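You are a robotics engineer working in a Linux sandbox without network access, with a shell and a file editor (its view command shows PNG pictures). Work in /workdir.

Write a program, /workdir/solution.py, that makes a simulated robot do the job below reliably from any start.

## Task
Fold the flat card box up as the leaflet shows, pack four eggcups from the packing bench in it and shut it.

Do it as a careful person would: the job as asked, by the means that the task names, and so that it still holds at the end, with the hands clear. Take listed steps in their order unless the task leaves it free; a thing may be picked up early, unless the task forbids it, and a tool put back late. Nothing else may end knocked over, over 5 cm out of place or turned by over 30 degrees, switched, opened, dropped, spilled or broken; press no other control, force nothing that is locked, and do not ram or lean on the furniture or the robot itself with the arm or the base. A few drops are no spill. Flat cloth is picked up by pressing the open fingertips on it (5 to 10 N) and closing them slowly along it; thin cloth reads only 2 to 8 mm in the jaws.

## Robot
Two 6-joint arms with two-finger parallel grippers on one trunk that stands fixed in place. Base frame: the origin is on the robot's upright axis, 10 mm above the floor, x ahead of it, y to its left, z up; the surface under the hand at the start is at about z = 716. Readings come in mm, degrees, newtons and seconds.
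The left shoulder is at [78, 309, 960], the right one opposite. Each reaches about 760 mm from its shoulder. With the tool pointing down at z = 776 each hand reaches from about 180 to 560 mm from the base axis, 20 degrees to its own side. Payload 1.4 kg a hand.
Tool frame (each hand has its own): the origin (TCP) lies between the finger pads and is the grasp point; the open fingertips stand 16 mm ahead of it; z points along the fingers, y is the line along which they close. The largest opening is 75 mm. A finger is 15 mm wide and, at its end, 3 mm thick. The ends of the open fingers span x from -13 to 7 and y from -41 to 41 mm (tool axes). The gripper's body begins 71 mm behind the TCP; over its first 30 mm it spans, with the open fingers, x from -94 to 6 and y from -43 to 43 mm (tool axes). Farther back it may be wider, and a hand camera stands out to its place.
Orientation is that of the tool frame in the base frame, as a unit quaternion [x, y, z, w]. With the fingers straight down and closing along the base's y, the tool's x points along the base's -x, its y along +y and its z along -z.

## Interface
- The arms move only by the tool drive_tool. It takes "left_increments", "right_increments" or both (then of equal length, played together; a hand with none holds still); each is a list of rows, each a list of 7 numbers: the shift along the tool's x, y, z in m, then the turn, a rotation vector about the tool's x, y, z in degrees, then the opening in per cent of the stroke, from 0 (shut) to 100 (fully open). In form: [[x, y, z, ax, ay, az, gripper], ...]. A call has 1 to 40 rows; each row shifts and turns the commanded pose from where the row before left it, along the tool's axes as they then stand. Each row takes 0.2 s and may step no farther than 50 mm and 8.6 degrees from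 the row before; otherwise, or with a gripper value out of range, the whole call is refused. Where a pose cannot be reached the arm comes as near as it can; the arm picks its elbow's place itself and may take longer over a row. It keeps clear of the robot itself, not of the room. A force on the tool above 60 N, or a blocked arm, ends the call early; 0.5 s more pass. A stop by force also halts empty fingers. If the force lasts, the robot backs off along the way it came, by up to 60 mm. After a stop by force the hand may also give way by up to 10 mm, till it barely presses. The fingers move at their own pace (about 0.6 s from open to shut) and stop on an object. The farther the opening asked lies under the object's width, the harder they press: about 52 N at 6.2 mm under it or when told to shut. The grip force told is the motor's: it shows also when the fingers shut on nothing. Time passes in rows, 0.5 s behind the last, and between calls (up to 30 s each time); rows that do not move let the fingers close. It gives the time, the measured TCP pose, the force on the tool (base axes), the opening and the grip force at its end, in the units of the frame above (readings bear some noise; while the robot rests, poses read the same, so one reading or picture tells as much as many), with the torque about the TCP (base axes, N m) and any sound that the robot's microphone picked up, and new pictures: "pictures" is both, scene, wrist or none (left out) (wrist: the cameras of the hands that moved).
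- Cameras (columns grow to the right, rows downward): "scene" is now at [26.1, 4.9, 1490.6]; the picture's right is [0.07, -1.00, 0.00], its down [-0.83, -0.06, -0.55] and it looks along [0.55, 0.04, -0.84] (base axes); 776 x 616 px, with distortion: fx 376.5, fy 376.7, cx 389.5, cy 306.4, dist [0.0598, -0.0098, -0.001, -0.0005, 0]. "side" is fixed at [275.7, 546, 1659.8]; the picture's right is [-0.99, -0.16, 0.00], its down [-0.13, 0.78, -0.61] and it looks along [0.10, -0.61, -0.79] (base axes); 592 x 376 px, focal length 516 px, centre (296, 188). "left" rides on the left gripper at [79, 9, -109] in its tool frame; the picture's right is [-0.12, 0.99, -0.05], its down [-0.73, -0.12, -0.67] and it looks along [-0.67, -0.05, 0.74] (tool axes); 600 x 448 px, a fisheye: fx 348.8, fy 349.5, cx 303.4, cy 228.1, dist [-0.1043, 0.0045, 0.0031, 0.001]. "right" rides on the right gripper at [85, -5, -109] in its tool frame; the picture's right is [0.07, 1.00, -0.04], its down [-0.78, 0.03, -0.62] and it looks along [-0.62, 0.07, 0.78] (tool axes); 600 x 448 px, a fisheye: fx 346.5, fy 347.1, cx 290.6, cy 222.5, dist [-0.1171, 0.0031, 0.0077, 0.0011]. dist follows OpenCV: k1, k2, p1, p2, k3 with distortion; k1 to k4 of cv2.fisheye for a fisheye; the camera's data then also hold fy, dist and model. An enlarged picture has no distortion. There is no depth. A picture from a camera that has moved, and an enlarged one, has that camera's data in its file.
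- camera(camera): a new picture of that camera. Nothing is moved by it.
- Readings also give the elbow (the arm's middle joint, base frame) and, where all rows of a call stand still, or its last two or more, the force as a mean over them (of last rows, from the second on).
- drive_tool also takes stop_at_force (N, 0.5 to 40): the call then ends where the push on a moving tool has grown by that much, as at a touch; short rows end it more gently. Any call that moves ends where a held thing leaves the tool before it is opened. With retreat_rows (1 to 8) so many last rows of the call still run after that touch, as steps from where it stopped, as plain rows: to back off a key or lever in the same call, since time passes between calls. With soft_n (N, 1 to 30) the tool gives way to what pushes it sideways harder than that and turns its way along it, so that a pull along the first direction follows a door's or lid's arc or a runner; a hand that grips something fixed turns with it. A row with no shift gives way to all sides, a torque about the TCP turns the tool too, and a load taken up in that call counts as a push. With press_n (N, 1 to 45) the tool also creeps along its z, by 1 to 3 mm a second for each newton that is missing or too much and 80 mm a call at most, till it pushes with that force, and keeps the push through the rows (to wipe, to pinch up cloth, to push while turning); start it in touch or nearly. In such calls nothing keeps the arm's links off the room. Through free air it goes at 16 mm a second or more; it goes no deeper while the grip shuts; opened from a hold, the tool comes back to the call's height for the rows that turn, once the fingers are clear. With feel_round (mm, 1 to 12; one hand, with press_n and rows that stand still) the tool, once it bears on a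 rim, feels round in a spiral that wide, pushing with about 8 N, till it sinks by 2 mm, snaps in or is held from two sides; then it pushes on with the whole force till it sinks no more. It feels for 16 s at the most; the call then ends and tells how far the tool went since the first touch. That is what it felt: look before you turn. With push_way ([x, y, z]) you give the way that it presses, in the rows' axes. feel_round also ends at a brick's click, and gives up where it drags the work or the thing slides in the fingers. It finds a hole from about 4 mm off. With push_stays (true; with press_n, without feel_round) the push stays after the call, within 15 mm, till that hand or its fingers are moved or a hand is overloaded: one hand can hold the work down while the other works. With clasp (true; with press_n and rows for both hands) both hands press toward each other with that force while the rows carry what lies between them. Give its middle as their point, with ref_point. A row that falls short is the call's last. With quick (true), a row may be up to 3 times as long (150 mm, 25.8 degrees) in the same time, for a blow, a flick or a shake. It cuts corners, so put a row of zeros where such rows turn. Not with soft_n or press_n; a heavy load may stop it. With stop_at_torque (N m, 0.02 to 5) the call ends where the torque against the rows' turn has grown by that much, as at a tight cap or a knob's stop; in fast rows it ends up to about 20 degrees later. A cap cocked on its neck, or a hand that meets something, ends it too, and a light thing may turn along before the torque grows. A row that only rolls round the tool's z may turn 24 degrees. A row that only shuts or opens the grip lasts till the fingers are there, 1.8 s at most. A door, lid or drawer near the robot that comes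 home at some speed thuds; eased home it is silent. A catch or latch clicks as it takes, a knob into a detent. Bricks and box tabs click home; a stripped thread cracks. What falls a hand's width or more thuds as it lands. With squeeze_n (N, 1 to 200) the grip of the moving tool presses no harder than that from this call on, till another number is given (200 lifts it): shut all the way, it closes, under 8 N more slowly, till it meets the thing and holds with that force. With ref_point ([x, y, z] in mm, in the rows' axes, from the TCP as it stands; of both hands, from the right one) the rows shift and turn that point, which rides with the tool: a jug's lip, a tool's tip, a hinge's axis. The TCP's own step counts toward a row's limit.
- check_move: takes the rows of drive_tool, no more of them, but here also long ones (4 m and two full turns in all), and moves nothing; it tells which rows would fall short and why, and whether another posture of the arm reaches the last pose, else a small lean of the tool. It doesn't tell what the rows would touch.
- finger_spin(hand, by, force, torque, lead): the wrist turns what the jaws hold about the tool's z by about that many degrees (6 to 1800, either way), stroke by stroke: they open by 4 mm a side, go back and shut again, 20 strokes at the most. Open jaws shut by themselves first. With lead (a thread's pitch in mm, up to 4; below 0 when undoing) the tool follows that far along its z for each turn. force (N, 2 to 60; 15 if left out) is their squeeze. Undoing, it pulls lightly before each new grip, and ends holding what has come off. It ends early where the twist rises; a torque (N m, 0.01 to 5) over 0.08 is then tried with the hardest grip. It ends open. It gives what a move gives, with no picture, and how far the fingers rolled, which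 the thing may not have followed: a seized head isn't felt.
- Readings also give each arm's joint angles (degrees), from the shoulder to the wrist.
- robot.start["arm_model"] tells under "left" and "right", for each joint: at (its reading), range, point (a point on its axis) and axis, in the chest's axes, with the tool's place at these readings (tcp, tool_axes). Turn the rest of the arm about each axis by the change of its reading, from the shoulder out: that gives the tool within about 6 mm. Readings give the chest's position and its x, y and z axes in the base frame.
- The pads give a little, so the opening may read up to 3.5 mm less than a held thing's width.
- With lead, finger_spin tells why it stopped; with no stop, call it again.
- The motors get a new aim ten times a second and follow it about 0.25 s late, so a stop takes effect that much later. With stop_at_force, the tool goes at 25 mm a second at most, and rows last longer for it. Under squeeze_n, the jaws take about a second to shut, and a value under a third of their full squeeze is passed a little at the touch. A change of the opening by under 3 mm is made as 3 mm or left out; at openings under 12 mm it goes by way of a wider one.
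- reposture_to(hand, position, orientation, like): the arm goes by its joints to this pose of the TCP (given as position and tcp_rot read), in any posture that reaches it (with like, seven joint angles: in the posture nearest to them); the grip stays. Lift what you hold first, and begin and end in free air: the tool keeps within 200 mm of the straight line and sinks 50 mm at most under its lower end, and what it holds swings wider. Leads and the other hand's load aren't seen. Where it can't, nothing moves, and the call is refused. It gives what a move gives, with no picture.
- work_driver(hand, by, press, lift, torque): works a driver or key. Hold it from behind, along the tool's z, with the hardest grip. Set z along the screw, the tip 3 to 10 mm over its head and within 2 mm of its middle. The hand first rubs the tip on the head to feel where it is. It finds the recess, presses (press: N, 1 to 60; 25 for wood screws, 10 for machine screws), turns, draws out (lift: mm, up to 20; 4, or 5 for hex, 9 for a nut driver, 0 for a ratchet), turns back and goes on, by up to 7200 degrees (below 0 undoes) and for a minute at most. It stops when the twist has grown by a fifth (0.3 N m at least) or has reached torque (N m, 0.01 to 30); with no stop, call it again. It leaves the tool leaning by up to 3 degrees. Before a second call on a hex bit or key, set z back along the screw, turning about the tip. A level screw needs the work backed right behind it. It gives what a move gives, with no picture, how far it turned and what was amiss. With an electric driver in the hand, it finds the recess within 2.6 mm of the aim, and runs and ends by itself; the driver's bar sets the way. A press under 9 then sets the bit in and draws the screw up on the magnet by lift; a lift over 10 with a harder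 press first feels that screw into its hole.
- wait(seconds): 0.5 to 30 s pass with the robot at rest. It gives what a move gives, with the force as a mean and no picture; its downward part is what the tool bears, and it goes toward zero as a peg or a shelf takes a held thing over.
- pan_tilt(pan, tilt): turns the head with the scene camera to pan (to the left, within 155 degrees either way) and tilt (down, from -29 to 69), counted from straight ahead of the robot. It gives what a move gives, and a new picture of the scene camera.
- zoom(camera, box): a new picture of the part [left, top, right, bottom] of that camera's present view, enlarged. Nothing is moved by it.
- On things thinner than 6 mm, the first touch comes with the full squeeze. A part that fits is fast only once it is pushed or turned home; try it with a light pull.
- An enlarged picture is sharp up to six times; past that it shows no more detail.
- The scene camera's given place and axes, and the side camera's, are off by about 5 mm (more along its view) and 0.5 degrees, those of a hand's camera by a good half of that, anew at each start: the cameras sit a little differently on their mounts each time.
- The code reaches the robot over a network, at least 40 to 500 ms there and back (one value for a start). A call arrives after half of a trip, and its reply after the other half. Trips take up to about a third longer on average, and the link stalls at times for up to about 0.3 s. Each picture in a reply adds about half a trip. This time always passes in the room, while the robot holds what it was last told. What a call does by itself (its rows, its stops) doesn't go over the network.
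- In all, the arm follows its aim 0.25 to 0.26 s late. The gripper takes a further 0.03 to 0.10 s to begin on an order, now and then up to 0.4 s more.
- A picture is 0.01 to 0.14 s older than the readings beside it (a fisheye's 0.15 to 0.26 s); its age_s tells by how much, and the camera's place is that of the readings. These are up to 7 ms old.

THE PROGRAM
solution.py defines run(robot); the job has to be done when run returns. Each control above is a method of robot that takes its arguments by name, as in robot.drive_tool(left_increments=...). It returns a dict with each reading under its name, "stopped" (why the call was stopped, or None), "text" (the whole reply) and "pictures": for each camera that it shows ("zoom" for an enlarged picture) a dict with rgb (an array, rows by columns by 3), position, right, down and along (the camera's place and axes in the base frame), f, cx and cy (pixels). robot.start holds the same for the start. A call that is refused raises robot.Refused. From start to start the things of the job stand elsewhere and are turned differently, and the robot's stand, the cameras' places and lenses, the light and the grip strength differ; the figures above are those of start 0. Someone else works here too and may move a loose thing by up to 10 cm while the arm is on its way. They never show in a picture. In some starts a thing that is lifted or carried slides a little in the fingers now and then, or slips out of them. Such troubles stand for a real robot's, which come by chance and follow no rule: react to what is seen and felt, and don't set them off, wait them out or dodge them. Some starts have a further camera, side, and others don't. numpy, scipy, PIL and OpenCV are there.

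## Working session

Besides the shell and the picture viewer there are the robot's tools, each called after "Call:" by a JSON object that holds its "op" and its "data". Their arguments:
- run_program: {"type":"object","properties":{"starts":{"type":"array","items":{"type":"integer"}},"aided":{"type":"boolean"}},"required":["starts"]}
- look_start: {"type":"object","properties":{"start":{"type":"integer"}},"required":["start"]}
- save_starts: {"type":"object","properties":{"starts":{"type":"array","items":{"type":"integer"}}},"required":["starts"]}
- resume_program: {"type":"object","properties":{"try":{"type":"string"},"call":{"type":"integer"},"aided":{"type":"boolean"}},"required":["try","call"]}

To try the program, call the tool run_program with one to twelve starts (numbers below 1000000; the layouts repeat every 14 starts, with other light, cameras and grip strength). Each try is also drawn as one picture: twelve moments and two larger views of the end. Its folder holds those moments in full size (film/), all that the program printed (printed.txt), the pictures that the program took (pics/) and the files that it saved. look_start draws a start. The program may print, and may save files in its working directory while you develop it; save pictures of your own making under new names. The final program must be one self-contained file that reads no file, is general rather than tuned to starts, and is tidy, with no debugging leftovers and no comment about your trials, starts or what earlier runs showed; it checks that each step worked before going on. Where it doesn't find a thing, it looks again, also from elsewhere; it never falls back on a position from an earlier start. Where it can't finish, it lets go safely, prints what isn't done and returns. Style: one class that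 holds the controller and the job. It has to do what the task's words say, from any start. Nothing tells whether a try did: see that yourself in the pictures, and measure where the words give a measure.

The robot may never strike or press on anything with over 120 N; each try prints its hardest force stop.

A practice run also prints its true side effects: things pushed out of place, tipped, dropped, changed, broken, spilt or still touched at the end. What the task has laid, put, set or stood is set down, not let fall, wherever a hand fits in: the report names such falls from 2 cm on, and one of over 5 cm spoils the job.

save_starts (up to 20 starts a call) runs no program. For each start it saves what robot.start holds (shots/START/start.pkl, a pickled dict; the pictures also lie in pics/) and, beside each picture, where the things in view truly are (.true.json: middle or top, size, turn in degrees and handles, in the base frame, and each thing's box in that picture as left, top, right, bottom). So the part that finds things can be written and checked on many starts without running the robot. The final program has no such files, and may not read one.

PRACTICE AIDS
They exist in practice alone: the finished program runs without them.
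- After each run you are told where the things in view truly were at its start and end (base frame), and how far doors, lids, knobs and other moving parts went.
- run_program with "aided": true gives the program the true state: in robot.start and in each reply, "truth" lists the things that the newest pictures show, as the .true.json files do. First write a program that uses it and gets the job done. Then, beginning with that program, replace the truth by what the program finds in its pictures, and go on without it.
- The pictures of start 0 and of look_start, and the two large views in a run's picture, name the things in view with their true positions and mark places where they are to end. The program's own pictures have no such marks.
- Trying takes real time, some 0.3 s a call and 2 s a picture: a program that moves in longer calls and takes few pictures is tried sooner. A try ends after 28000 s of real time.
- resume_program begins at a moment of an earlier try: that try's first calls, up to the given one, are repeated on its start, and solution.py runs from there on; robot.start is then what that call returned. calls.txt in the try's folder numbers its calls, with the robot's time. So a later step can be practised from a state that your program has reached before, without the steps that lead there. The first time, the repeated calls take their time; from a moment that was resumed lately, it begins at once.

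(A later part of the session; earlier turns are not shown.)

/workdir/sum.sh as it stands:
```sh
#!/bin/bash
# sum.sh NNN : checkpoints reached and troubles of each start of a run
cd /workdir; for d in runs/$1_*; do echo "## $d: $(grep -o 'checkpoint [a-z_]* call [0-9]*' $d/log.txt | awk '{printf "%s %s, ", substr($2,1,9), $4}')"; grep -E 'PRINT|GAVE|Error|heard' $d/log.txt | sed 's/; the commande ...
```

Call:
{"op": "run_program", "data": {"starts": [161,162,163,165,166,167,168,169,170,171], "aided": true}}

```text
start 161: the program ran to its end; ended at 1293 s after 501 calls; force stops 0; side effects: none; picture: runs/092_start161/film.png
truly, at the start (base frame, mm): flat card box middle [410.0, -264.0, 732.0], turned -178.0 degrees; eggcup middle [476.0, -15.0, 748.0], turned 152.0 degrees; flat card box inside top [410.0, -265.0, 733.0], turned -178.0 degrees; eggcup middle [283.0, -34.0, 748.0], turned 6.0 degrees; eggcup middle [377.0, 135.0, 748.0], turned 31.0 degrees; eggcup middle [589.0, 118.0, 748.0], turned -136.0 degrees; flat card box right front ear middle [299.0, -156.0, 732.0], turned to -0.0 degrees (shut 90.0, open 0.0); flat card box front wall middle [405.0, -151.0, 732.0], turned to -0.0 degrees (shut 90.0, open 0.0); flat card box right side middle [303.0, -268.0, 732.0], turned to -0.0 degrees (shut 90.0, open 0.0); flat card box wall top middle [404.0, -122.0, 732.0], turned to -0.0 degrees (shut 90.0, open 0.0); flat card box inner wall middle [403.0, -94.0, 732.0], turned to -0.0 degrees (shut 90.0, open 0.0); flat card box left front ear middle [512.0, -147.0, 732.0], turned to -0.0 degrees (shut 90.0, open 0.0); flat card box left side middle [517.0, -259.0, 732.0], turned to -0.0 degrees (shut 90.0, open 0.0); flat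 card box right back ear middle [308.0, -380.0, 732.0], turned to 0.0 degrees (shut 90.0, open 0.0); flat card box back wall middle [415.0, -376.0, 732.0], turned to -0.0 degrees (shut 90.0, open 0.0); flat card box left back ear middle [522.0, -371.0, 732.0], turned to 0.0 degrees (shut 90.0, open 0.0)
truly, at the end (base frame, mm): flat card box middle [387.0, -2.0, 732.0], turned 174.0 degrees; eggcup middle [594.0, 298.0, 748.0], turned -178.0 degrees; flat card box inside top [387.0, -4.0, 733.0], turned 174.0 degrees; eggcup middle [596.0, 220.0, 748.0], turned 45.0 degrees; eggcup middle [663.0, 269.0, 748.0], turned 65.0 degrees; eggcup middle [589.0, 118.0, 748.0], turned -136.0 degrees; paperweight middle [295.0, 743.0, 777.0], turned 3.0 degrees; folded green t-shirt middle [248.0, 757.0, 759.0]; folded green t-shirt middle [254.0, 752.0, 740.0]; flat card box lid flap middle [353.0, -322.0, 732.0], turned to 0.2 degrees (shut 90.0, open 0.0); flat card box right lid wing middle [267.0, -213.0, 732.0], turned to 0.1 degrees (shut 90.0, open 0.0); saucer middle [523.0, 752.0, 743.0], turned 12.0 degrees
truly, parts that move: flat card box right front ear turns from 90 (shut) to 0 (open) degrees: -0 at the start, -0 to 1.3 on the way, 1.3 at the end; flat card box front wall turns from 90 (shut) to 0 (open) degrees: -0 at the start, -0.1 to 0.6 on the way, 0 at the end; flat card box right side turns from 90 (shut) to 0 (open) degrees: -0 at the start, -0 to 0.1 on the way, 0 at the end; flat card box wall top turns from 90 (shut) to 0 (open) degrees: -0 at the start, -0.4 to 0.9 on the way, -0.2 at the end; flat card box inner wall turns from 90 (shut) to 0 (open) degrees: -0 at the start, -0.7 to 51 on the way, 22.2 at the end; flat card box left front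 ear turns from 90 (shut) to 0 (open) degrees: -0 at the start, -0.8 to -0 on the way, -0.4 at the end; flat card box left side turns from 90 (shut) to 0 (open) degrees: -0 at the start, -0.1 to 133.9 on the way, 78.6 at the end; flat card box right back ear turns from 90 (shut) to 0 (open) degrees: 0 at the start, 0 to 0.8 on the way, 0.5 at the end

start 162: the program ran to its end; ended at 1488 s after 578 calls; force stops 0; side effects: none; picture: runs/092_start162/film.png
truly, at the start (base frame, mm): flat card box middle [409.0, -245.0, 728.0], turned 153.0 degrees; eggcup middle [378.0, 153.0, 743.0], turned 60.0 degrees; flat card box inside top [409.0, -247.0, 729.0], turned 153.0 degrees; eggcup middle [514.0, 126.0, 743.0], turned -157.0 degrees; eggcup middle [514.0, 28.0, 743.0], turned 123.0 degrees; eggcup middle [370.0, -7.0, 743.0], turned -33.0 degrees; flat card box right side middle [314.0, -197.0, 728.0], turned to -0.0 degrees (shut 90.0, open 0.0); flat card box right back ear middle [264.0, -297.0, 728.0], turned to 0.0 degrees (shut 90.0, open 0.0); flat card box right front ear middle [364.0, -97.0, 728.0], turned to -0.0 degrees (shut 90.0, open 0.0); flat card box back wall middle [359.0, -346.0, 728.0], turned to -0.0 degrees (shut 90.0, open 0.0); flat card box front wall middle [460.0, -145.0, 728.0], turned to -0.0 degrees (shut 90.0, open 0.0); flat card box wall top middle [473.0, -119.0, 728.0], turned to -0.0 degrees (shut 90.0, open 0.0); flat card box left side middle [505.0, -293.0, 728.0], turned to -0.0 degrees (shut 90.0, open 0.0); flat card box inner wall middle [486.0, -94.0, 728.0], turned to -0.0 degrees (shut 90.0, open 0.0); flat card box right lid wing middle [223.0, -400.0, 728.0], turned to 0.0 degrees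 (shut 90.0, open 0.0); flat card box left back ear middle [455.0, -393.0, 728.0], turned to 0.0 degrees (shut 90.0, open 0.0)
truly, at the end (base frame, mm): flat card box middle [399.0, 0.0, 728.0], turned 179.0 degrees; eggcup middle [368.0, -35.0, 746.0], turned 156.0 degrees; flat card box inside top [399.0, -2.0, 729.0], turned 179.0 degrees; eggcup middle [439.0, 30.0, 746.0], turned -141.0 degrees; eggcup middle [438.0, -40.0, 746.0], turned 105.0 degrees; eggcup middle [369.0, 32.0, 746.0], turned 44.0 degrees; folded green t-shirt middle [347.0, 727.0, 756.0]; paperweight middle [395.0, 716.0, 772.0], turned 2.0 degrees; folded green t-shirt middle [354.0, 722.0, 736.0]
truly, parts that move: flat card box right side turns from 90 (shut) to 0 (open) degrees: -0 at the start, -0 to 158.4 on the way, 89.7 at the end; flat card box right back ear turns from 90 (shut) to 0 (open) degrees: 0 at the start, -70.3 to 146.5 on the way, 89.6 at the end; flat card box right front ear turns from 90 (shut) to 0 (open) degrees: -0 at the start, -70.3 to 149.3 on the way, 89.6 at the end; flat card box back wall turns from 90 (shut) to 0 (open) degrees: -0 at the start, -0.7 to 90.5 on the way, 87.7 at the end; flat card box front wall turns from 90 (shut) to 0 (open) degrees: -0 at the start, -0.2 to 90.6 on the way, 89.5 at the end; flat card box wall top turns from 90 (shut) to 0 (open) degrees: -0 at the start, -0.4 to 84.6 on the way, 83.3 at the end; flat card box left side turns from 90 (shut) to 0 (open) degrees: -0 at the start, -0 to 145.6 on the way, 89.7 at the end; flat card box inner wall turns from 90 (shut) to 0 (open) degrees: -0 at the start, -0 to 122.4 on the way, 95.8 at the end

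start 163: the program ran to its end; ended at 1809 s after 694 calls; force stops 1, the hardest at 82 N; side effects: none; picture: runs/092_start163/film.png
truly, at the start (base frame, mm): flat card box middle [366.0, -256.0, 732.0], turned -177.0 degrees; eggcup middle [470.0, 59.0, 748.0], turned 102.0 degrees; flat card box inside top [366.0, -257.0, 734.0], turned -177.0 degrees; eggcup middle [374.0, 110.0, 748.0], turned 97.0 degrees; eggcup middle [466.0, 178.0, 748.0], turned 179.0 degrees; eggcup middle [345.0, 48.0, 748.0], turned -1.0 degrees; flat card box front wall middle [361.0, -144.0, 732.0], turned to -0.0 degrees (shut 90.0, open 0.0); flat card box wall top middle [359.0, -115.0, 732.0], turned to -0.0 degrees (shut 90.0, open 0.0); flat card box inner wall middle [358.0, -86.0, 732.0], turned to -0.0 degrees (shut 90.0, open 0.0); flat card box right front ear middle [254.0, -149.0, 732.0], turned to -0.0 degrees (shut 90.0, open 0.0); flat card box left front ear middle [468.0, -138.0, 732.0], turned to -0.0 degrees (shut 90.0, open 0.0); flat card box right side middle [259.0, -261.0, 732.0], turned to -0.0 degrees (shut 90.0, open 0.0); flat card box left side middle [473.0, -250.0, 732.0], turned to -0.0 degrees (shut 90.0, open 0.0); flat card box back wall middle [372.0, -368.0, 732.0], turned to -0.0 degrees (shut 90.0, open 0.0); flat card box right back ear middle [265.0, -373.0, 732.0], turned to 0.0 degrees (shut 90.0, open 0.0); flat card box left back ear middle [479.0, -362.0, 732.0], turned to 0.0 degrees (shut 90.0, open 0.0)
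truly, at the end (base frame, mm): flat card box middle [393.0, 9.0, 732.0], turned -180.0 degrees; eggcup middle [435.0, 40.0, 751.0], turned 134.0 degrees; flat card box inside top [393.0, 7.0, 734.0], turned -180.0 degrees; eggcup middle [436.0, -27.0, 751.0], turned -164.0 degrees; eggcup middle [360.0, -30.0, 751.0], turned 128.0 degrees; eggcup middle [357.0, 38.0, 751.0], turned 16.0 degrees; paperweight middle [348.0, 741.0, 777.0], turned -1.0 degrees; folded green t-shirt middle [301.0, 755.0, 760.0]; folded green t-shirt middle [307.0, 750.0, 740.0]
truly, parts that move: flat card box front wall turns from 90 (shut) to 0 (open) degrees: -0 at the start, -0.1 to 90.6 on the way, 89.5 at the end; flat card box wall top turns from 90 (shut) to 0 (open) degrees: -0 at the start, -0 to 86 on the way, 85 at the end; flat card box inner wall turns from 90 (shut) to 0 (open) degrees: -0 at the start, -0 to 127.2 on the way, 94.2 at the end; flat card box right front ear turns from 90 (shut) to 0 (open) degrees: -0 at the start, -73 to 148 on the way, 89.6 at the end; flat card box left front ear turns from 90 (shut) to 0 (open) degrees: -0 at the start, -42 to 145.4 on the way, 89.6 at the end; flat card box right side turns from 90 (shut) to 0 (open) degrees: -0 at the start, -0 to 159.2 on the way, 89.7 at the end; flat card box left side turns from 90 (shut) to 0 (open) degrees: -0 at the start, -0 to 150.4 on the way, 89.1 at the end; flat card box back wall turns from 90 (shut) to 0 (open) degrees: -0 at the start, -0.9 to 90.5 on the way, 87.7 at the end

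start 165: the program ran to its end; ended at 1525 s after 597 calls; force stops 0; side effects: none; picture: runs/092_start165/film.png
truly, at the start (base frame, mm): flat card box middle [537.0, -54.0, 730.0], turned 161.0 degrees; eggcup middle [539.0, 188.0, 746.0], turned 175.0 degrees; flat card box inside top [536.0, -56.0, 731.0], turned 161.0 degrees; eggcup middle [382.0, 289.0, 746.0], turned 95.0 degrees; eggcup middle [337.0, 107.0, 746.0], turned 27.0 degrees; eggcup middle [458.0, 208.0, 746.0], turned 155.0 degrees; flat card box right back ear middle [400.0, -126.0, 730.0], turned to 0.0 degrees (shut 90.0, open 0.0); flat card box right side middle [435.0, -20.0, 730.0], turned to -0.0 degrees (shut 90.0, open 0.0); flat card box right front ear middle [472.0, 87.0, 730.0], turned to -0.0 degrees (shut 90.0, open 0.0); flat card box right lid wing middle [374.0, -234.0, 730.0], turned to 0.0 degrees (shut 90.0, open 0.0); flat card box inner wall middle [591.0, 106.0, 730.0], turned to -0.0 degrees (shut 90.0, open 0.0); flat card box back wall middle [501.0, -161.0, 730.0], turned to -0.0 degrees (shut 90.0, open 0.0); flat card box wall top middle [582.0, 79.0, 730.0], turned to -0.0 degrees (shut 90.0, open 0.0); flat card box front wall middle [573.0, 52.0, 730.0], turned to -0.0 degrees (shut 90.0, open 0.0); flat card box lid middle [466.0, -262.0, 730.0], turned to 0.0 degrees (shut 90.0, open 0.0); flat card box lid flap middle [433.0, -359.0, 730.0], turned to 0.0 degrees (shut 90.0, open 0.0)
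truly, at the end (base frame, mm): flat card box middle [399.0, -1.0, 730.0], turned 178.0 degrees; eggcup middle [438.0, 32.0, 749.0], turned -168.0 degrees; flat card box inside top [399.0, -3.0, 731.0], turned 178.0 degrees; eggcup middle [438.0, -39.0, 749.0], turned 171.0 degrees; eggcup middle [364.0, -35.0, 749.0], turned 110.0 degrees; eggcup middle [365.0, 33.0, 749.0], turned 58.0 degrees; folded green t-shirt middle [386.0, 804.0, 758.0]; folded green t-shirt middle [395.0, 803.0, 738.0]; paperweight middle [431.0, 823.0, 774.0], turned 39.0 degrees
truly, parts that move: flat card box right back ear turns from 90 (shut) to 0 (open) degrees: 0 at the start, -68.6 to 151.5 on the way, 89.5 at the end; flat card box right side turns from 90 (shut) to 0 (open) degrees: -0 at the start, -0 to 157.9 on the way, 89.7 at the end; flat card box right front ear turns from 90 (shut) to 0 (open) degrees: -0 at the start, -68.7 to 147.7 on the way, 89.6 at the end; flat card box right lid wing turns from 90 (shut) to 0 (open) degrees: 0 at the start, 0 to 172 on the way, 93.9 at the end; flat card box inner wall turns from 90 (shut) to 0 (open) degrees: -0 at the start, -0.3 to 125.3 on the way, 94.3 at the end; flat card box back wall turns from 90 (shut) to 0 (open) degrees: -0 at the start, -0.4 to 90.5 on the way, 87.7 at the end; flat card box wall top turns from 90 (shut) to 0 (open) degrees: -0 at the start, -0 to 86 on the way, 84.9 at the end; flat card box front wall turns from 90 (shut) to 0 (open) degrees: -0 at the start, -0.1 to 90.5 on the way, 89.5 at the end

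start 166: the program ran to its end; ended at 1667 s after 628 calls; force stops 0; side effects: none; picture: runs/092_start166/film.png
truly, at the start (base frame, mm): flat card box middle [460.0, -295.0, 736.0], turned 179.0 degrees; eggcup middle [596.0, 43.0, 752.0], turned -97.0 degrees; flat card box inside top [460.0, -297.0, 738.0], turned 179.0 degrees; eggcup middle [533.0, -37.0, 752.0], turned 137.0 degrees; eggcup middle [334.0, -1.0, 752.0], turned 20.0 degrees; eggcup middle [378.0, 80.0, 752.0], turned 26.0 degrees; flat card box right side middle [353.0, -294.0, 736.0], turned to -0.0 degrees (shut 90.0, open 0.0); flat card box right front ear middle [354.0, -182.0, 736.0], turned to -0.0 degrees (shut 90.0, open 0.0); flat card box right back ear middle [352.0, -406.0, 736.0], turned to 0.0 degrees (shut 90.0, open 0.0); flat card box front wall middle [461.0, -183.0, 736.0], turned to -0.0 degrees (shut 90.0, open 0.0); flat card box back wall middle [459.0, -408.0, 736.0], turned to -0.0 degrees (shut 90.0, open 0.0); flat card box wall top middle [462.0, -154.0, 736.0], turned to -0.0 degrees (shut 90.0, open 0.0); flat card box inner wall middle [462.0, -126.0, 736.0], turned to -0.0 degrees (shut 90.0, open 0.0); flat card box left side middle [568.0, -296.0, 736.0], turned to -0.0 degrees (shut 90.0, open 0.0); flat card box left front ear middle [568.0, -184.0, 736.0], turned to -0.0 degrees (shut 90.0, open 0.0); flat card box left back ear middle [566.0, -408.0, 736.0], turned to 0.0 degrees (shut 90.0, open 0.0)
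truly, at the end (base frame, mm): flat card box middle [388.0, 1.0, 736.0], turned -180.0 degrees; eggcup middle [425.0, 30.0, 755.0], turned -65.0 degrees; flat card box inside top [388.0, -1.0, 738.0], turned -180.0 degrees; eggcup middle [426.0, -37.0, 755.0], turned 167.0 degrees; eggcup middle [354.0, -40.0, 755.0], turned 56.0 degrees; eggcup middle [355.0, 30.0, 755.0], turned 67.0 degrees; paperweight middle [364.0, 765.0, 781.0], turned -41.0 degrees; folded green t-shirt middle [337.0, 805.0, 764.0]; folded green t-shirt middle [339.0, 797.0, 744.0]
truly, parts that move: flat card box right side turns from 90 (shut) to 0 (open) degrees: -0 at the start, -0 to 158 on the way, 89.7 at the end; flat card box right front ear turns from 90 (shut) to 0 (open) degrees: -0 at the start, -69.3 to 147.5 on the way, 89.6 at the end; flat card box right back ear turns from 90 (shut) to 0 (open) degrees: 0 at the start, -69.2 to 148.7 on the way, 89.5 at the end; flat card box front wall turns from 90 (shut) to 0 (open) degrees: -0 at the start, -0.1 to 90.6 on the way, 89.4 at the end; flat card box back wall turns from 90 (shut) to 0 (open) degrees: -0 at the start, -1.4 to 90.5 on the way, 87.7 at the end; flat card box wall top turns from 90 (shut) to 0 (open) degrees: -0 at the start, -0.5 to 89.1 on the way, 87.4 at the end; flat card box inner wall turns from 90 (shut) to 0 (open) degrees: -0 at the start, -0 to 128.7 on the way, 91.8 at the end; flat card box left side turns from 90 (shut) to 0 (open) degrees: -0 at the start, -0 to 154.2 on the way, 89.2 at the end

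start 167: the program ran to its end; ended at 1550 s after 615 calls; force stops 0; side effects: none; picture: runs/092_start167/film.png
truly, at the start (base frame, mm): flat card box middle [487.0, -184.0, 732.0], turned -170.0 degrees; eggcup middle [511.0, 118.0, 747.0], turned 149.0 degrees; flat card box inside top [487.0, -185.0, 733.0], turned -170.0 degrees; eggcup middle [407.0, 168.0, 747.0], turned 98.0 degrees; eggcup middle [422.0, 57.0, 747.0], turned 38.0 degrees; eggcup middle [669.0, 100.0, 747.0], turned -159.0 degrees; flat card box right front ear middle [362.0, -92.0, 732.0], turned to -0.0 degrees (shut 90.0, open 0.0); flat card box inner wall middle [457.0, -17.0, 732.0], turned to -0.0 degrees (shut 90.0, open 0.0); flat card box right side middle [381.0, -203.0, 732.0], turned to 0.0 degrees (shut 90.0, open 0.0); flat card box wall top middle [462.0, -45.0, 732.0], turned to -0.0 degrees (shut 90.0, open 0.0); flat card box front wall middle [467.0, -73.0, 732.0], turned to -0.0 degrees (shut 90.0, open 0.0); flat card box right back ear middle [401.0, -313.0, 732.0], turned to 0.0 degrees (shut 90.0, open 0.0); flat card box left front ear middle [572.0, -54.0, 732.0], turned to -0.0 degrees (shut 90.0, open 0.0); flat card box back wall middle [507.0, -294.0, 732.0], turned to -0.0 degrees (shut 90.0, open 0.0); flat card box left side middle [592.0, -165.0, 732.0], turned to -0.0 degrees (shut 90.0, open 0.0)
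truly, at the end (base frame, mm): flat card box middle [437.0, -6.0, 732.0], turned -180.0 degrees; eggcup middle [476.0, -44.0, 750.0], turned 150.0 degrees; flat card box inside top [437.0, -8.0, 733.0], turned -180.0 degrees; eggcup middle [477.0, 24.0, 750.0], turned 68.0 degrees; eggcup middle [409.0, 21.0, 750.0], turned 114.0 degrees; eggcup middle [408.0, -49.0, 750.0], turned -158.0 degrees; paperweight middle [418.0, 745.0, 776.0], turned -36.0 degrees; folded green t-shirt middle [389.0, 785.0, 760.0]; folded green t-shirt middle [391.0, 776.0, 740.0]
truly, parts that move: flat card box right front ear turns from 90 (shut) to 0 (open) degrees: -0 at the start, -68.6 to 146.7 on the way, 89.6 at the end; flat card box inner wall turns from 90 (shut) to 0 (open) degrees: -0 at the start, -0 to 126.6 on the way, 95.5 at the end; flat card box right side turns from 90 (shut) to 0 (open) degrees: 0 at the start, 0 to 157.9 on the way, 89.6 at the end; flat card box wall top turns from 90 (shut) to 0 (open) degrees: -0 at the start, -0 to 84.2 on the way, 83.7 at the end; flat card box front wall turns from 90 (shut) to 0 (open) degrees: -0 at the start, -0.1 to 90.6 on the way, 89.5 at the end; flat card box right back ear turns from 90 (shut) to 0 (open) degrees: 0 at the start, -68.6 to 146.9 on the way, 89.5 at the end; flat card box left front ear turns from 90 (shut) to 0 (open) degrees: -0 at the start, -22.4 to 144.9 on the way, 89.6 at the end; flat card box back wall turns from 90 (shut) to 0 (open) degrees: -0 at the start, -1.3 to 90.5 on the way, 88.7 at the end

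start 168: the program ran to its end; ended at 1571 s after 611 calls; force stops 0; side effects: none; picture: runs/092_start168/film.png
truly, at the start (base frame, mm): flat card box middle [380.0, -240.0, 717.0], turned 163.0 degrees; eggcup middle [298.0, 67.0, 732.0], turned -6.0 degrees; flat card box inside top [379.0, -241.0, 718.0], turned 163.0 degrees; eggcup middle [331.0, 156.0, 732.0], turned 34.0 degrees; eggcup middle [510.0, 174.0, 732.0], turned -155.0 degrees; eggcup middle [404.0, 65.0, 732.0], turned 135.0 degrees; flat card box right front ear middle [310.0, -101.0, 717.0], turned to -0.0 degrees (shut 90.0, open 0.0); flat card box right side middle [277.0, -208.0, 717.0], turned to -0.0 degrees (shut 90.0, open 0.0); flat card box front wall middle [412.0, -132.0, 717.0], turned to -0.0 degrees (shut 90.0, open 0.0); flat card box wall top middle [421.0, -105.0, 717.0], turned to -0.0 degrees (shut 90.0, open 0.0); flat card box inner wall middle [429.0, -77.0, 717.0], turned to -0.0 degrees (shut 90.0, open 0.0); flat card box right back ear middle [245.0, -315.0, 717.0], turned to 0.0 degrees (shut 90.0, open 0.0); flat card box back wall middle [347.0, -347.0, 717.0], turned to -0.0 degrees (shut 90.0, open 0.0); flat card box left front ear middle [515.0, -163.0, 717.0], turned to -0.0 degrees (shut 90.0, open 0.0); flat card box left side middle [482.0, -271.0, 717.0], turned to -0.0 degrees (shut 90.0, open 0.0); flat card box left back ear middle [449.0, -378.0, 717.0], turned to 0.0 degrees (shut 90.0, open 0.0)
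truly, at the end (base frame, mm): flat card box middle [403.0, -10.0, 717.0], turned 180.0 degrees; eggcup middle [368.0, -45.0, 735.0], turned -140.0 degrees; flat card box inside top [403.0, -12.0, 718.0], turned 180.0 degrees; eggcup middle [441.0, 21.0, 735.0], turned 164.0 degrees; eggcup middle [440.0, -47.0, 735.0], turned 63.0 degrees; eggcup middle [370.0, 24.0, 735.0], turned 40.0 degrees; paperweight middle [386.0, 797.0, 761.0], turned -19.0 degrees; folded green t-shirt middle [346.0, 827.0, 745.0]; folded green t-shirt middle [351.0, 820.0, 725.0]; saucer middle [561.0, 712.0, 728.0], turned 27.0 degrees
truly, parts that move: flat card box right front ear turns from 90 (shut) to 0 (open) degrees: -0 at the start, -69.4 to 146.3 on the way, 89.6 at the end; flat card box right side turns from 90 (shut) to 0 (open) degrees: -0 at the start, -0 to 158.1 on the way, 89.5 at the end; flat card box front wall turns from 90 (shut) to 0 (open) degrees: -0 at the start, -0.1 to 90.6 on the way, 89.5 at the end; flat card box wall top turns from 90 (shut) to 0 (open) degrees: -0 at the start, -0.2 to 80.7 on the way, 79.5 at the end; flat card box inner wall turns from 90 (shut) to 0 (open) degrees: -0 at the start, -0.1 to 126.5 on the way, 99.6 at the end; flat card box right back ear turns from 90 (shut) to 0 (open) degrees: 0 at the start, -69.3 to 146.2 on the way, 89.8 at the end; flat card box back wall turns from 90 (shut) to 0 (open) degrees: -0 at the start, -1.1 to 90.5 on the way, 90.2 at the end; flat card box left front ear turns from 90 (shut) to 0 (open) degrees: -0 at the start, -40.2 to 148.6 on the way, 89.6 at the end

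start 169: the program ran to its end; ended at 1526 s after 598 calls; force stops 0; side effects: none; picture: runs/092_start169/film.png
truly, at the start (base frame, mm): flat card box middle [502.0, -292.0, 727.0], turned 178.0 degrees; eggcup middle [479.0, 212.0, 742.0], turned 57.0 degrees; flat card box inside top [502.0, -293.0, 729.0], turned 178.0 degrees; eggcup middle [606.0, 88.0, 742.0], turned -120.0 degrees; eggcup middle [367.0, 42.0, 742.0], turned 15.0 degrees; eggcup middle [595.0, -27.0, 742.0], turned 171.0 degrees; flat card box right front ear middle [399.0, -175.0, 727.0], turned to -0.0 degrees (shut 90.0, open 0.0); flat card box right side middle [395.0, -288.0, 727.0], turned to -0.0 degrees (shut 90.0, open 0.0); flat card box wall top middle [507.0, -151.0, 727.0], turned to -0.0 degrees (shut 90.0, open 0.0); flat card box front wall middle [506.0, -179.0, 727.0], turned to -0.0 degrees (shut 90.0, open 0.0); flat card box inner wall middle [508.0, -122.0, 727.0], turned to -0.0 degrees (shut 90.0, open 0.0); flat card box right back ear middle [391.0, -399.0, 727.0], turned to 0.0 degrees (shut 90.0, open 0.0); flat card box left front ear middle [613.0, -183.0, 727.0], turned to -0.0 degrees (shut 90.0, open 0.0); flat card box left side middle [609.0, -296.0, 727.0], turned to -0.0 degrees (shut 90.0, open 0.0); flat card box back wall middle [498.0, -404.0, 727.0], turned to -0.0 degrees (shut 90.0, open 0.0); flat card box left back ear middle [605.0, -407.0, 727.0], turned to 0.0 degrees (shut 90.0, open 0.0)
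truly, at the end (base frame, mm): flat card box middle [412.0, 2.0, 727.0], turned -180.0 degrees; eggcup middle [451.0, -37.0, 745.0], turned -160.0 degrees; flat card box inside top [412.0, 0.0, 729.0], turned -180.0 degrees; eggcup middle [453.0, 30.0, 745.0], turned 75.0 degrees; eggcup middle [382.0, 31.0, 745.0], turned 63.0 degrees; eggcup middle [380.0, -38.0, 745.0], turned -105.0 degrees; folded green t-shirt middle [283.0, 816.0, 755.0]; paperweight middle [333.0, 810.0, 772.0], turned 12.0 degrees; folded green t-shirt middle [291.0, 812.0, 735.0]
truly, parts that move: flat card box right front ear turns from 90 (shut) to 0 (open) degrees: -0 at the start, -68.6 to 147.3 on the way, 89.6 at the end; flat card box right side turns from 90 (shut) to 0 (open) degrees: -0 at the start, -0 to 157.9 on the way, 89.7 at the end; flat card box wall top turns from 90 (shut) to 0 (open) degrees: -0 at the start, -0 to 89.5 on the way, 88 at the end; flat card box front wall turns from 90 (shut) to 0 (open) degrees: -0 at the start, -0.1 to 90.6 on the way, 89.4 at the end; flat card box inner wall turns from 90 (shut) to 0 (open) degrees: -0 at the start, -0 to 126.9 on the way, 91.2 at the end; flat card box right back ear turns from 90 (shut) to 0 (open) degrees: 0 at the start, -68.5 to 147.9 on the way, 89.5 at the end; flat card box left front ear turns from 90 (shut) to 0 (open) degrees: -0 at the start, -28.8 to 145.5 on the way, 89.6 at the end; flat card box left side turns from 90 (shut) to 0 (open) degrees: -0 at the start, -0 to 147 on the way, 89.2 at the end

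start 170: the program ran to its end; ended at 1653 s after 607 calls; force stops 0; side effects: none; picture: runs/092_start170/film.png
truly, at the start (base frame, mm): flat card box middle [516.0, -275.0, 723.0], turned -163.0 degrees; eggcup middle [452.0, 43.0, 738.0], turned 128.0 degrees; flat card box inside top [516.0, -276.0, 724.0], turned -163.0 degrees; eggcup middle [344.0, 107.0, 738.0], turned 99.0 degrees; eggcup middle [565.0, 139.0, 738.0], turned -137.0 degrees; eggcup middle [380.0, -12.0, 738.0], turned -2.0 degrees; flat card box right front ear middle [380.0, -199.0, 723.0], turned to -0.0 degrees (shut 90.0, open 0.0); flat card box inner wall middle [465.0, -113.0, 723.0], turned to -0.0 degrees (shut 90.0, open 0.0); flat card box wall top middle [474.0, -140.0, 723.0], turned to -0.0 degrees (shut 90.0, open 0.0); flat card box front wall middle [482.0, -167.0, 723.0], turned to -0.0 degrees (shut 90.0, open 0.0); flat card box right side middle [413.0, -307.0, 723.0], turned to -0.0 degrees (shut 90.0, open 0.0); flat card box left front ear middle [584.0, -135.0, 723.0], turned to -0.0 degrees (shut 90.0, open 0.0); flat card box right back ear middle [447.0, -413.0, 723.0], turned to 0.0 degrees (shut 90.0, open 0.0); flat card box left side middle [618.0, -243.0, 723.0], turned to -0.0 degrees (shut 90.0, open 0.0); flat card box back wall middle [549.0, -382.0, 723.0], turned to -0.0 degrees (shut 90.0, open 0.0)
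truly, at the end (base frame, mm): flat card box middle [390.0, -6.0, 723.0], turned 178.0 degrees; eggcup middle [356.0, -42.0, 741.0], turned -119.0 degrees; flat card box inside top [390.0, -8.0, 724.0], turned 178.0 degrees; eggcup middle [427.0, 24.0, 741.0], turned 159.0 degrees; eggcup middle [423.0, -46.0, 741.0], turned 27.0 degrees; eggcup middle [359.0, 29.0, 741.0], turned 129.0 degrees; paperweight middle [301.0, 673.0, 767.0], turned -51.0 degrees; folded green t-shirt middle [284.0, 720.0, 751.0]; folded green t-shirt middle [284.0, 711.0, 731.0]
truly, parts that move: flat card box right front ear turns from 90 (shut) to 0 (open) degrees: -0 at the start, -69.5 to 146.3 on the way, 89.6 at the end; flat card box inner wall turns from 90 (shut) to 0 (open) degrees: -0 at the start, -0 to 125.6 on the way, 98.5 at the end; flat card box wall top turns from 90 (shut) to 0 (open) degrees: -0 at the start, -0.3 to 81.9 on the way, 80.6 at the end; flat card box front wall turns from 90 (shut) to 0 (open) degrees: -0 at the start, -0.1 to 90.6 on the way, 89.5 at the end; flat card box right side turns from 90 (shut) to 0 (open) degrees: -0 at the start, -0 to 158.1 on the way, 89.6 at the end; flat card box left front ear turns from 90 (shut) to 0 (open) degrees: -0 at the start, -27.9 to 146.9 on the way, 89.6 at the end; flat card box right back ear turns from 90 (shut) to 0 (open) degrees: 0 at the start, -69.4 to 147.4 on the way, 91.4 at the end; flat card box left side turns from 90 (shut) to 0 (open) degrees: -0 at the start, -0 to 146.7 on the way, 89.1 at the end

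start 171: the program ran to its end; ended at 1548 s after 569 calls; force stops 0; side effects: none; picture: runs/092_start171/film.png
truly, at the start (base frame, mm): flat card box middle [494.0, -183.0, 720.0], turned -155.0 degrees; eggcup middle [444.0, 238.0, 736.0], turned 50.0 degrees; flat card box inside top [494.0, -184.0, 722.0], turned -155.0 degrees; eggcup middle [379.0, 94.0, 736.0], turned 10.0 degrees; eggcup middle [639.0, 196.0, 736.0], turned -111.0 degrees; eggcup middle [530.0, 103.0, 736.0], turned -171.0 degrees; flat card box right front ear middle [349.0, -126.0, 720.0], turned to -0.0 degrees (shut 90.0, open 0.0); flat card box right side middle [397.0, -228.0, 720.0], turned to -0.0 degrees (shut 90.0, open 0.0); flat card box front wall middle [446.0, -81.0, 720.0], turned to -0.0 degrees (shut 90.0, open 0.0); flat card box wall top middle [434.0, -55.0, 720.0], turned to -0.0 degrees (shut 90.0, open 0.0); flat card box inner wall middle [422.0, -29.0, 720.0], turned to -0.0 degrees (shut 90.0, open 0.0); flat card box right back ear middle [444.0, -329.0, 720.0], turned to 0.0 degrees (shut 90.0, open 0.0); flat card box left front ear middle [543.0, -36.0, 720.0], turned to -0.0 degrees (shut 90.0, open 0.0); flat card box back wall middle [541.0, -285.0, 720.0], turned to -0.0 degrees (shut 90.0, open 0.0); flat card box left side middle [591.0, -137.0, 720.0], turned to -0.0 degrees (shut 90.0, open 0.0); flat card box left back ear middle [638.0, -239.0, 720.0], turned to 0.0 degrees (shut 90.0, open 0.0)
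truly, at the end (base frame, mm): flat card box middle [398.0, -17.0, 720.0], turned 178.0 degrees; eggcup middle [436.0, 13.0, 739.0], turned -156.0 degrees; flat card box inside top [398.0, -19.0, 722.0], turned 178.0 degrees; eggcup middle [364.0, -53.0, 739.0], turned 65.0 degrees; eggcup middle [432.0, -53.0, 739.0], turned 41.0 degrees; eggcup middle [365.0, 14.0, 739.0], turned -96.0 degrees; paperweight middle [292.0, 732.0, 764.0], turned -45.0 degrees; folded green t-shirt middle [268.0, 775.0, 748.0]; folded green t-shirt middle [269.0, 766.0, 728.0]
truly, parts that move: flat card box right front ear turns from 90 (shut) to 0 (open) degrees: -0 at the start, -38.6 to 147.4 on the way, 89.6 at the end; flat card box right side turns from 90 (shut) to 0 (open) degrees: -0 at the start, -0 to 149.4 on the way, 89.6 at the end; flat card box front wall turns from 90 (shut) to 0 (open) degrees: -0 at the start, -0.1 to 90.6 on the way, 89.5 at the end; flat card box wall top turns from 90 (shut) to 0 (open) degrees: -0 at the start, -0 to 82.1 on the way, 81.1 at the end; flat card box inner wall turns from 90 (shut) to 0 (open) degrees: -0 at the start, -0 to 125.5 on the way, 98 at the end; flat card box right back ear turns from 90 (shut) to 0 (open) degrees: 0 at the start, -38.5 to 149.6 on the way, 89.5 at the end; flat card box left front ear turns from 90 (shut) to 0 (open) degrees: -0 at the start, -39.4 to 143.7 on the way, 89.6 at the end; flat card box back wall turns from 90 (shut) to 0 (open) degrees: -0 at the start, -0.9 to 90.5 on the way, 88.1 at the end
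```

```bash
cd /workdir && cp -r src tmp/src_092 && ./sum.sh 092 8; for d in runs/092_*; do tail -1 $d/log.txt | cut -c1-200; done
```

```text
## runs/092_start161: get_ready 71, fetch_bla 190, gauge_arm 242, 
 3 trying to lift the blank's edges off the bench: the far wing does not stay folded @ ['break_creases', 'break_crease', 'fold']
 1 GAVE UP break_creases
## runs/092_start162: get_ready 81, fetch_bla 125, gauge_arm 177, break_cre 284, raise_sid 323, tuck_ears 379, fold_fron 419, fold_back 438, fold_lid 497, lift_lid 500, pack 558, shut 578, 
 1 >> 417 heard: click, click
## runs/092_start163: get_ready 82, fetch_bla 150, gauge_arm 202, break_cre 377, raise_sid 438, tuck_ears 494, fold_fron 534, fold_back 553, fold_lid 613, lift_lid 616, pack 674, shut 694, 
 1 folding the near wing: stopped in row 10 (right hand): the force on the tool passed its limit at 82 N (the readings are from after the stop) @ ['act', 'prise', 'move', '
 1 >> 532 heard: click, click
## runs/092_start165: get_ready 82, fetch_bla 140, gauge_arm 192, break_cre 298, raise_sid 337, tuck_ears 393, fold_fron 433, fold_back 452, fold_lid 512, lift_lid 515, pack 573, shut 597, 
 1 >> 431 heard: click, click
## runs/092_start166: get_ready 82, fetch_bla 140, gauge_arm 192, break_cre 318, raise_sid 368, tuck_ears 424, fold_fron 464, fold_back 483, fold_lid 543, lift_lid 546, pack 604, shut 628, 
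 1 >> 462 heard: click, click
## runs/092_start167: get_ready 71, fetch_bla 129, gauge_arm 181, break_cre 274, raise_sid 315, tuck_ears 371, fold_fron 412, fold_back 475, fold_lid 534, lift_lid 537, pack 595, shut 615, 
 1 >> 410 heard: click, click
## runs/092_start168: get_ready 81, fetch_bla 125, gauge_arm 177, break_cre 274, raise_sid 334, tuck_ears 398, fold_fron 436, fold_back 467, fold_lid 526, lift_lid 529, pack 587, shut 611, 
 1 >> 434 heard: click, click
## runs/092_start169: get_ready 71, fetch_bla 129, gauge_arm 181, break_cre 283, raise_sid 324, tuck_ears 380, fold_fron 417, fold_back 458, fold_lid 517, lift_lid 520, pack 578, shut 598, 
 1 >> 415 heard: click, click
## runs/092_start170: get_ready 82, fetch_bla 140, gauge_arm 192, break_cre 285, raise_sid 326, tuck_ears 382, fold_fron 423, fold_back 442, fold_lid 522, lift_lid 525, pack 583, shut 607, 
 1 >> 421 heard: click, click
## runs/092_start171: get_ready 71, fetch_bla 129, gauge_arm 181, break_cre 274, raise_sid 315, tuck_ears 371, fold_fron 410, fold_back 429, fold_lid 488, lift_lid 491, pack 549, shut 569, 
 1 >> 408 heard: click, click
GAVE UP break_creases
== checkpoint shut call 578 t 1487.5 T[399 0 728 -1 t0] front=89.5? rim=83.3? inner=95.8? back=87.7? lid=94.6? flap=85.1? FS=89.7? FFE=89.6? FBE=89.5? FW=95.3? NS=89.7? NFE=89.6? NBE=89.6? NW=94.3?
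== checkpoint shut call 694 t 1808.5 T[393 9 732 0 t0] front=89.5? rim=85.0? inner=94.2? back=87.7? lid=94.6? flap=85.1? FS=89.1? FFE=89.6? FBE=89.5? FW=95.9? NS=89.7? NFE=89.6? NBE=89.5? NW=95.2?
== checkpoint shut call 597 t 1525.1 T[399 -1 730 -2 t0] front=89.5? rim=84.9? inner=94.3? back=87.7? lid=94.6? flap=85.1? FS=89.0? FFE=89.6? FBE=89.5? FW=95.2? NS=89.7? NFE=89.6? NBE=89.5? NW=93.9?
== checkpoint shut call 628 t 1666.1 T[388 1 736 0 t0] front=89.4? rim=87.4? inner=91.8? back=87.7? lid=94.6? flap=85.1? FS=89.2? FFE=89.6? FBE=89.5? FW=95.9? NS=89.7? NFE=89.6? NBE=89.5? NW=95.1?
== checkpoint shut call 615 t 1549.4 T[437 -6 732 0 t0] front=89.5? rim=83.7? inner=95.5? back=88.7? lid=94.0? flap=85.9? FS=89.0? FFE=89.6? FBE=90.0? FW=94.6? NS=89.6? NFE=89.6? NBE=89.5? NW=94.1?
== checkpoint shut call 611 t 1570.8 T[403 -10 717 0 t0] front=89.5? rim=79.5? inner=99.6? back=90.2? lid=92.4? flap=87.8? FS=88.8? FFE=89.6? FBE=89.8? FW=95.2? NS=89.5? NFE=89.6? NBE=89.8? NW=94.3?
== checkpoint shut call 598 t 1525.4 T[412 2 727 0 t0] front=89.4? rim=88.0? inner=91.2? back=87.7? lid=94.6? flap=85.1? FS=89.2? FFE=89.6? FBE=89.5? FW=95.7? NS=89.7? NFE=89.6? NBE=89.5? NW=94.9?
== checkpoint shut call 607 t 1652.2 T[390 -6 723 -2 t0] front=89.5? rim=80.6? inner=98.5? back=89.0? lid=94.6? flap=85.2? FS=89.1? FFE=89.6? FBE=91.5? FW=97.8? NS=89.6? NFE=89.6? NBE=91.4? NW=95.3?
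== checkpoint shut call 569 t 1547.7 T[398 -17 720 -2 t0] front=89.5? rim=81.1? inner=98.0? back=88.1? lid=94.3? flap=85.6? FS=88.9? FFE=89.6? FBE=89.5? FW=96.4? NS=89.6? NFE=89.6? NBE=89.5? NW=95.1?
```

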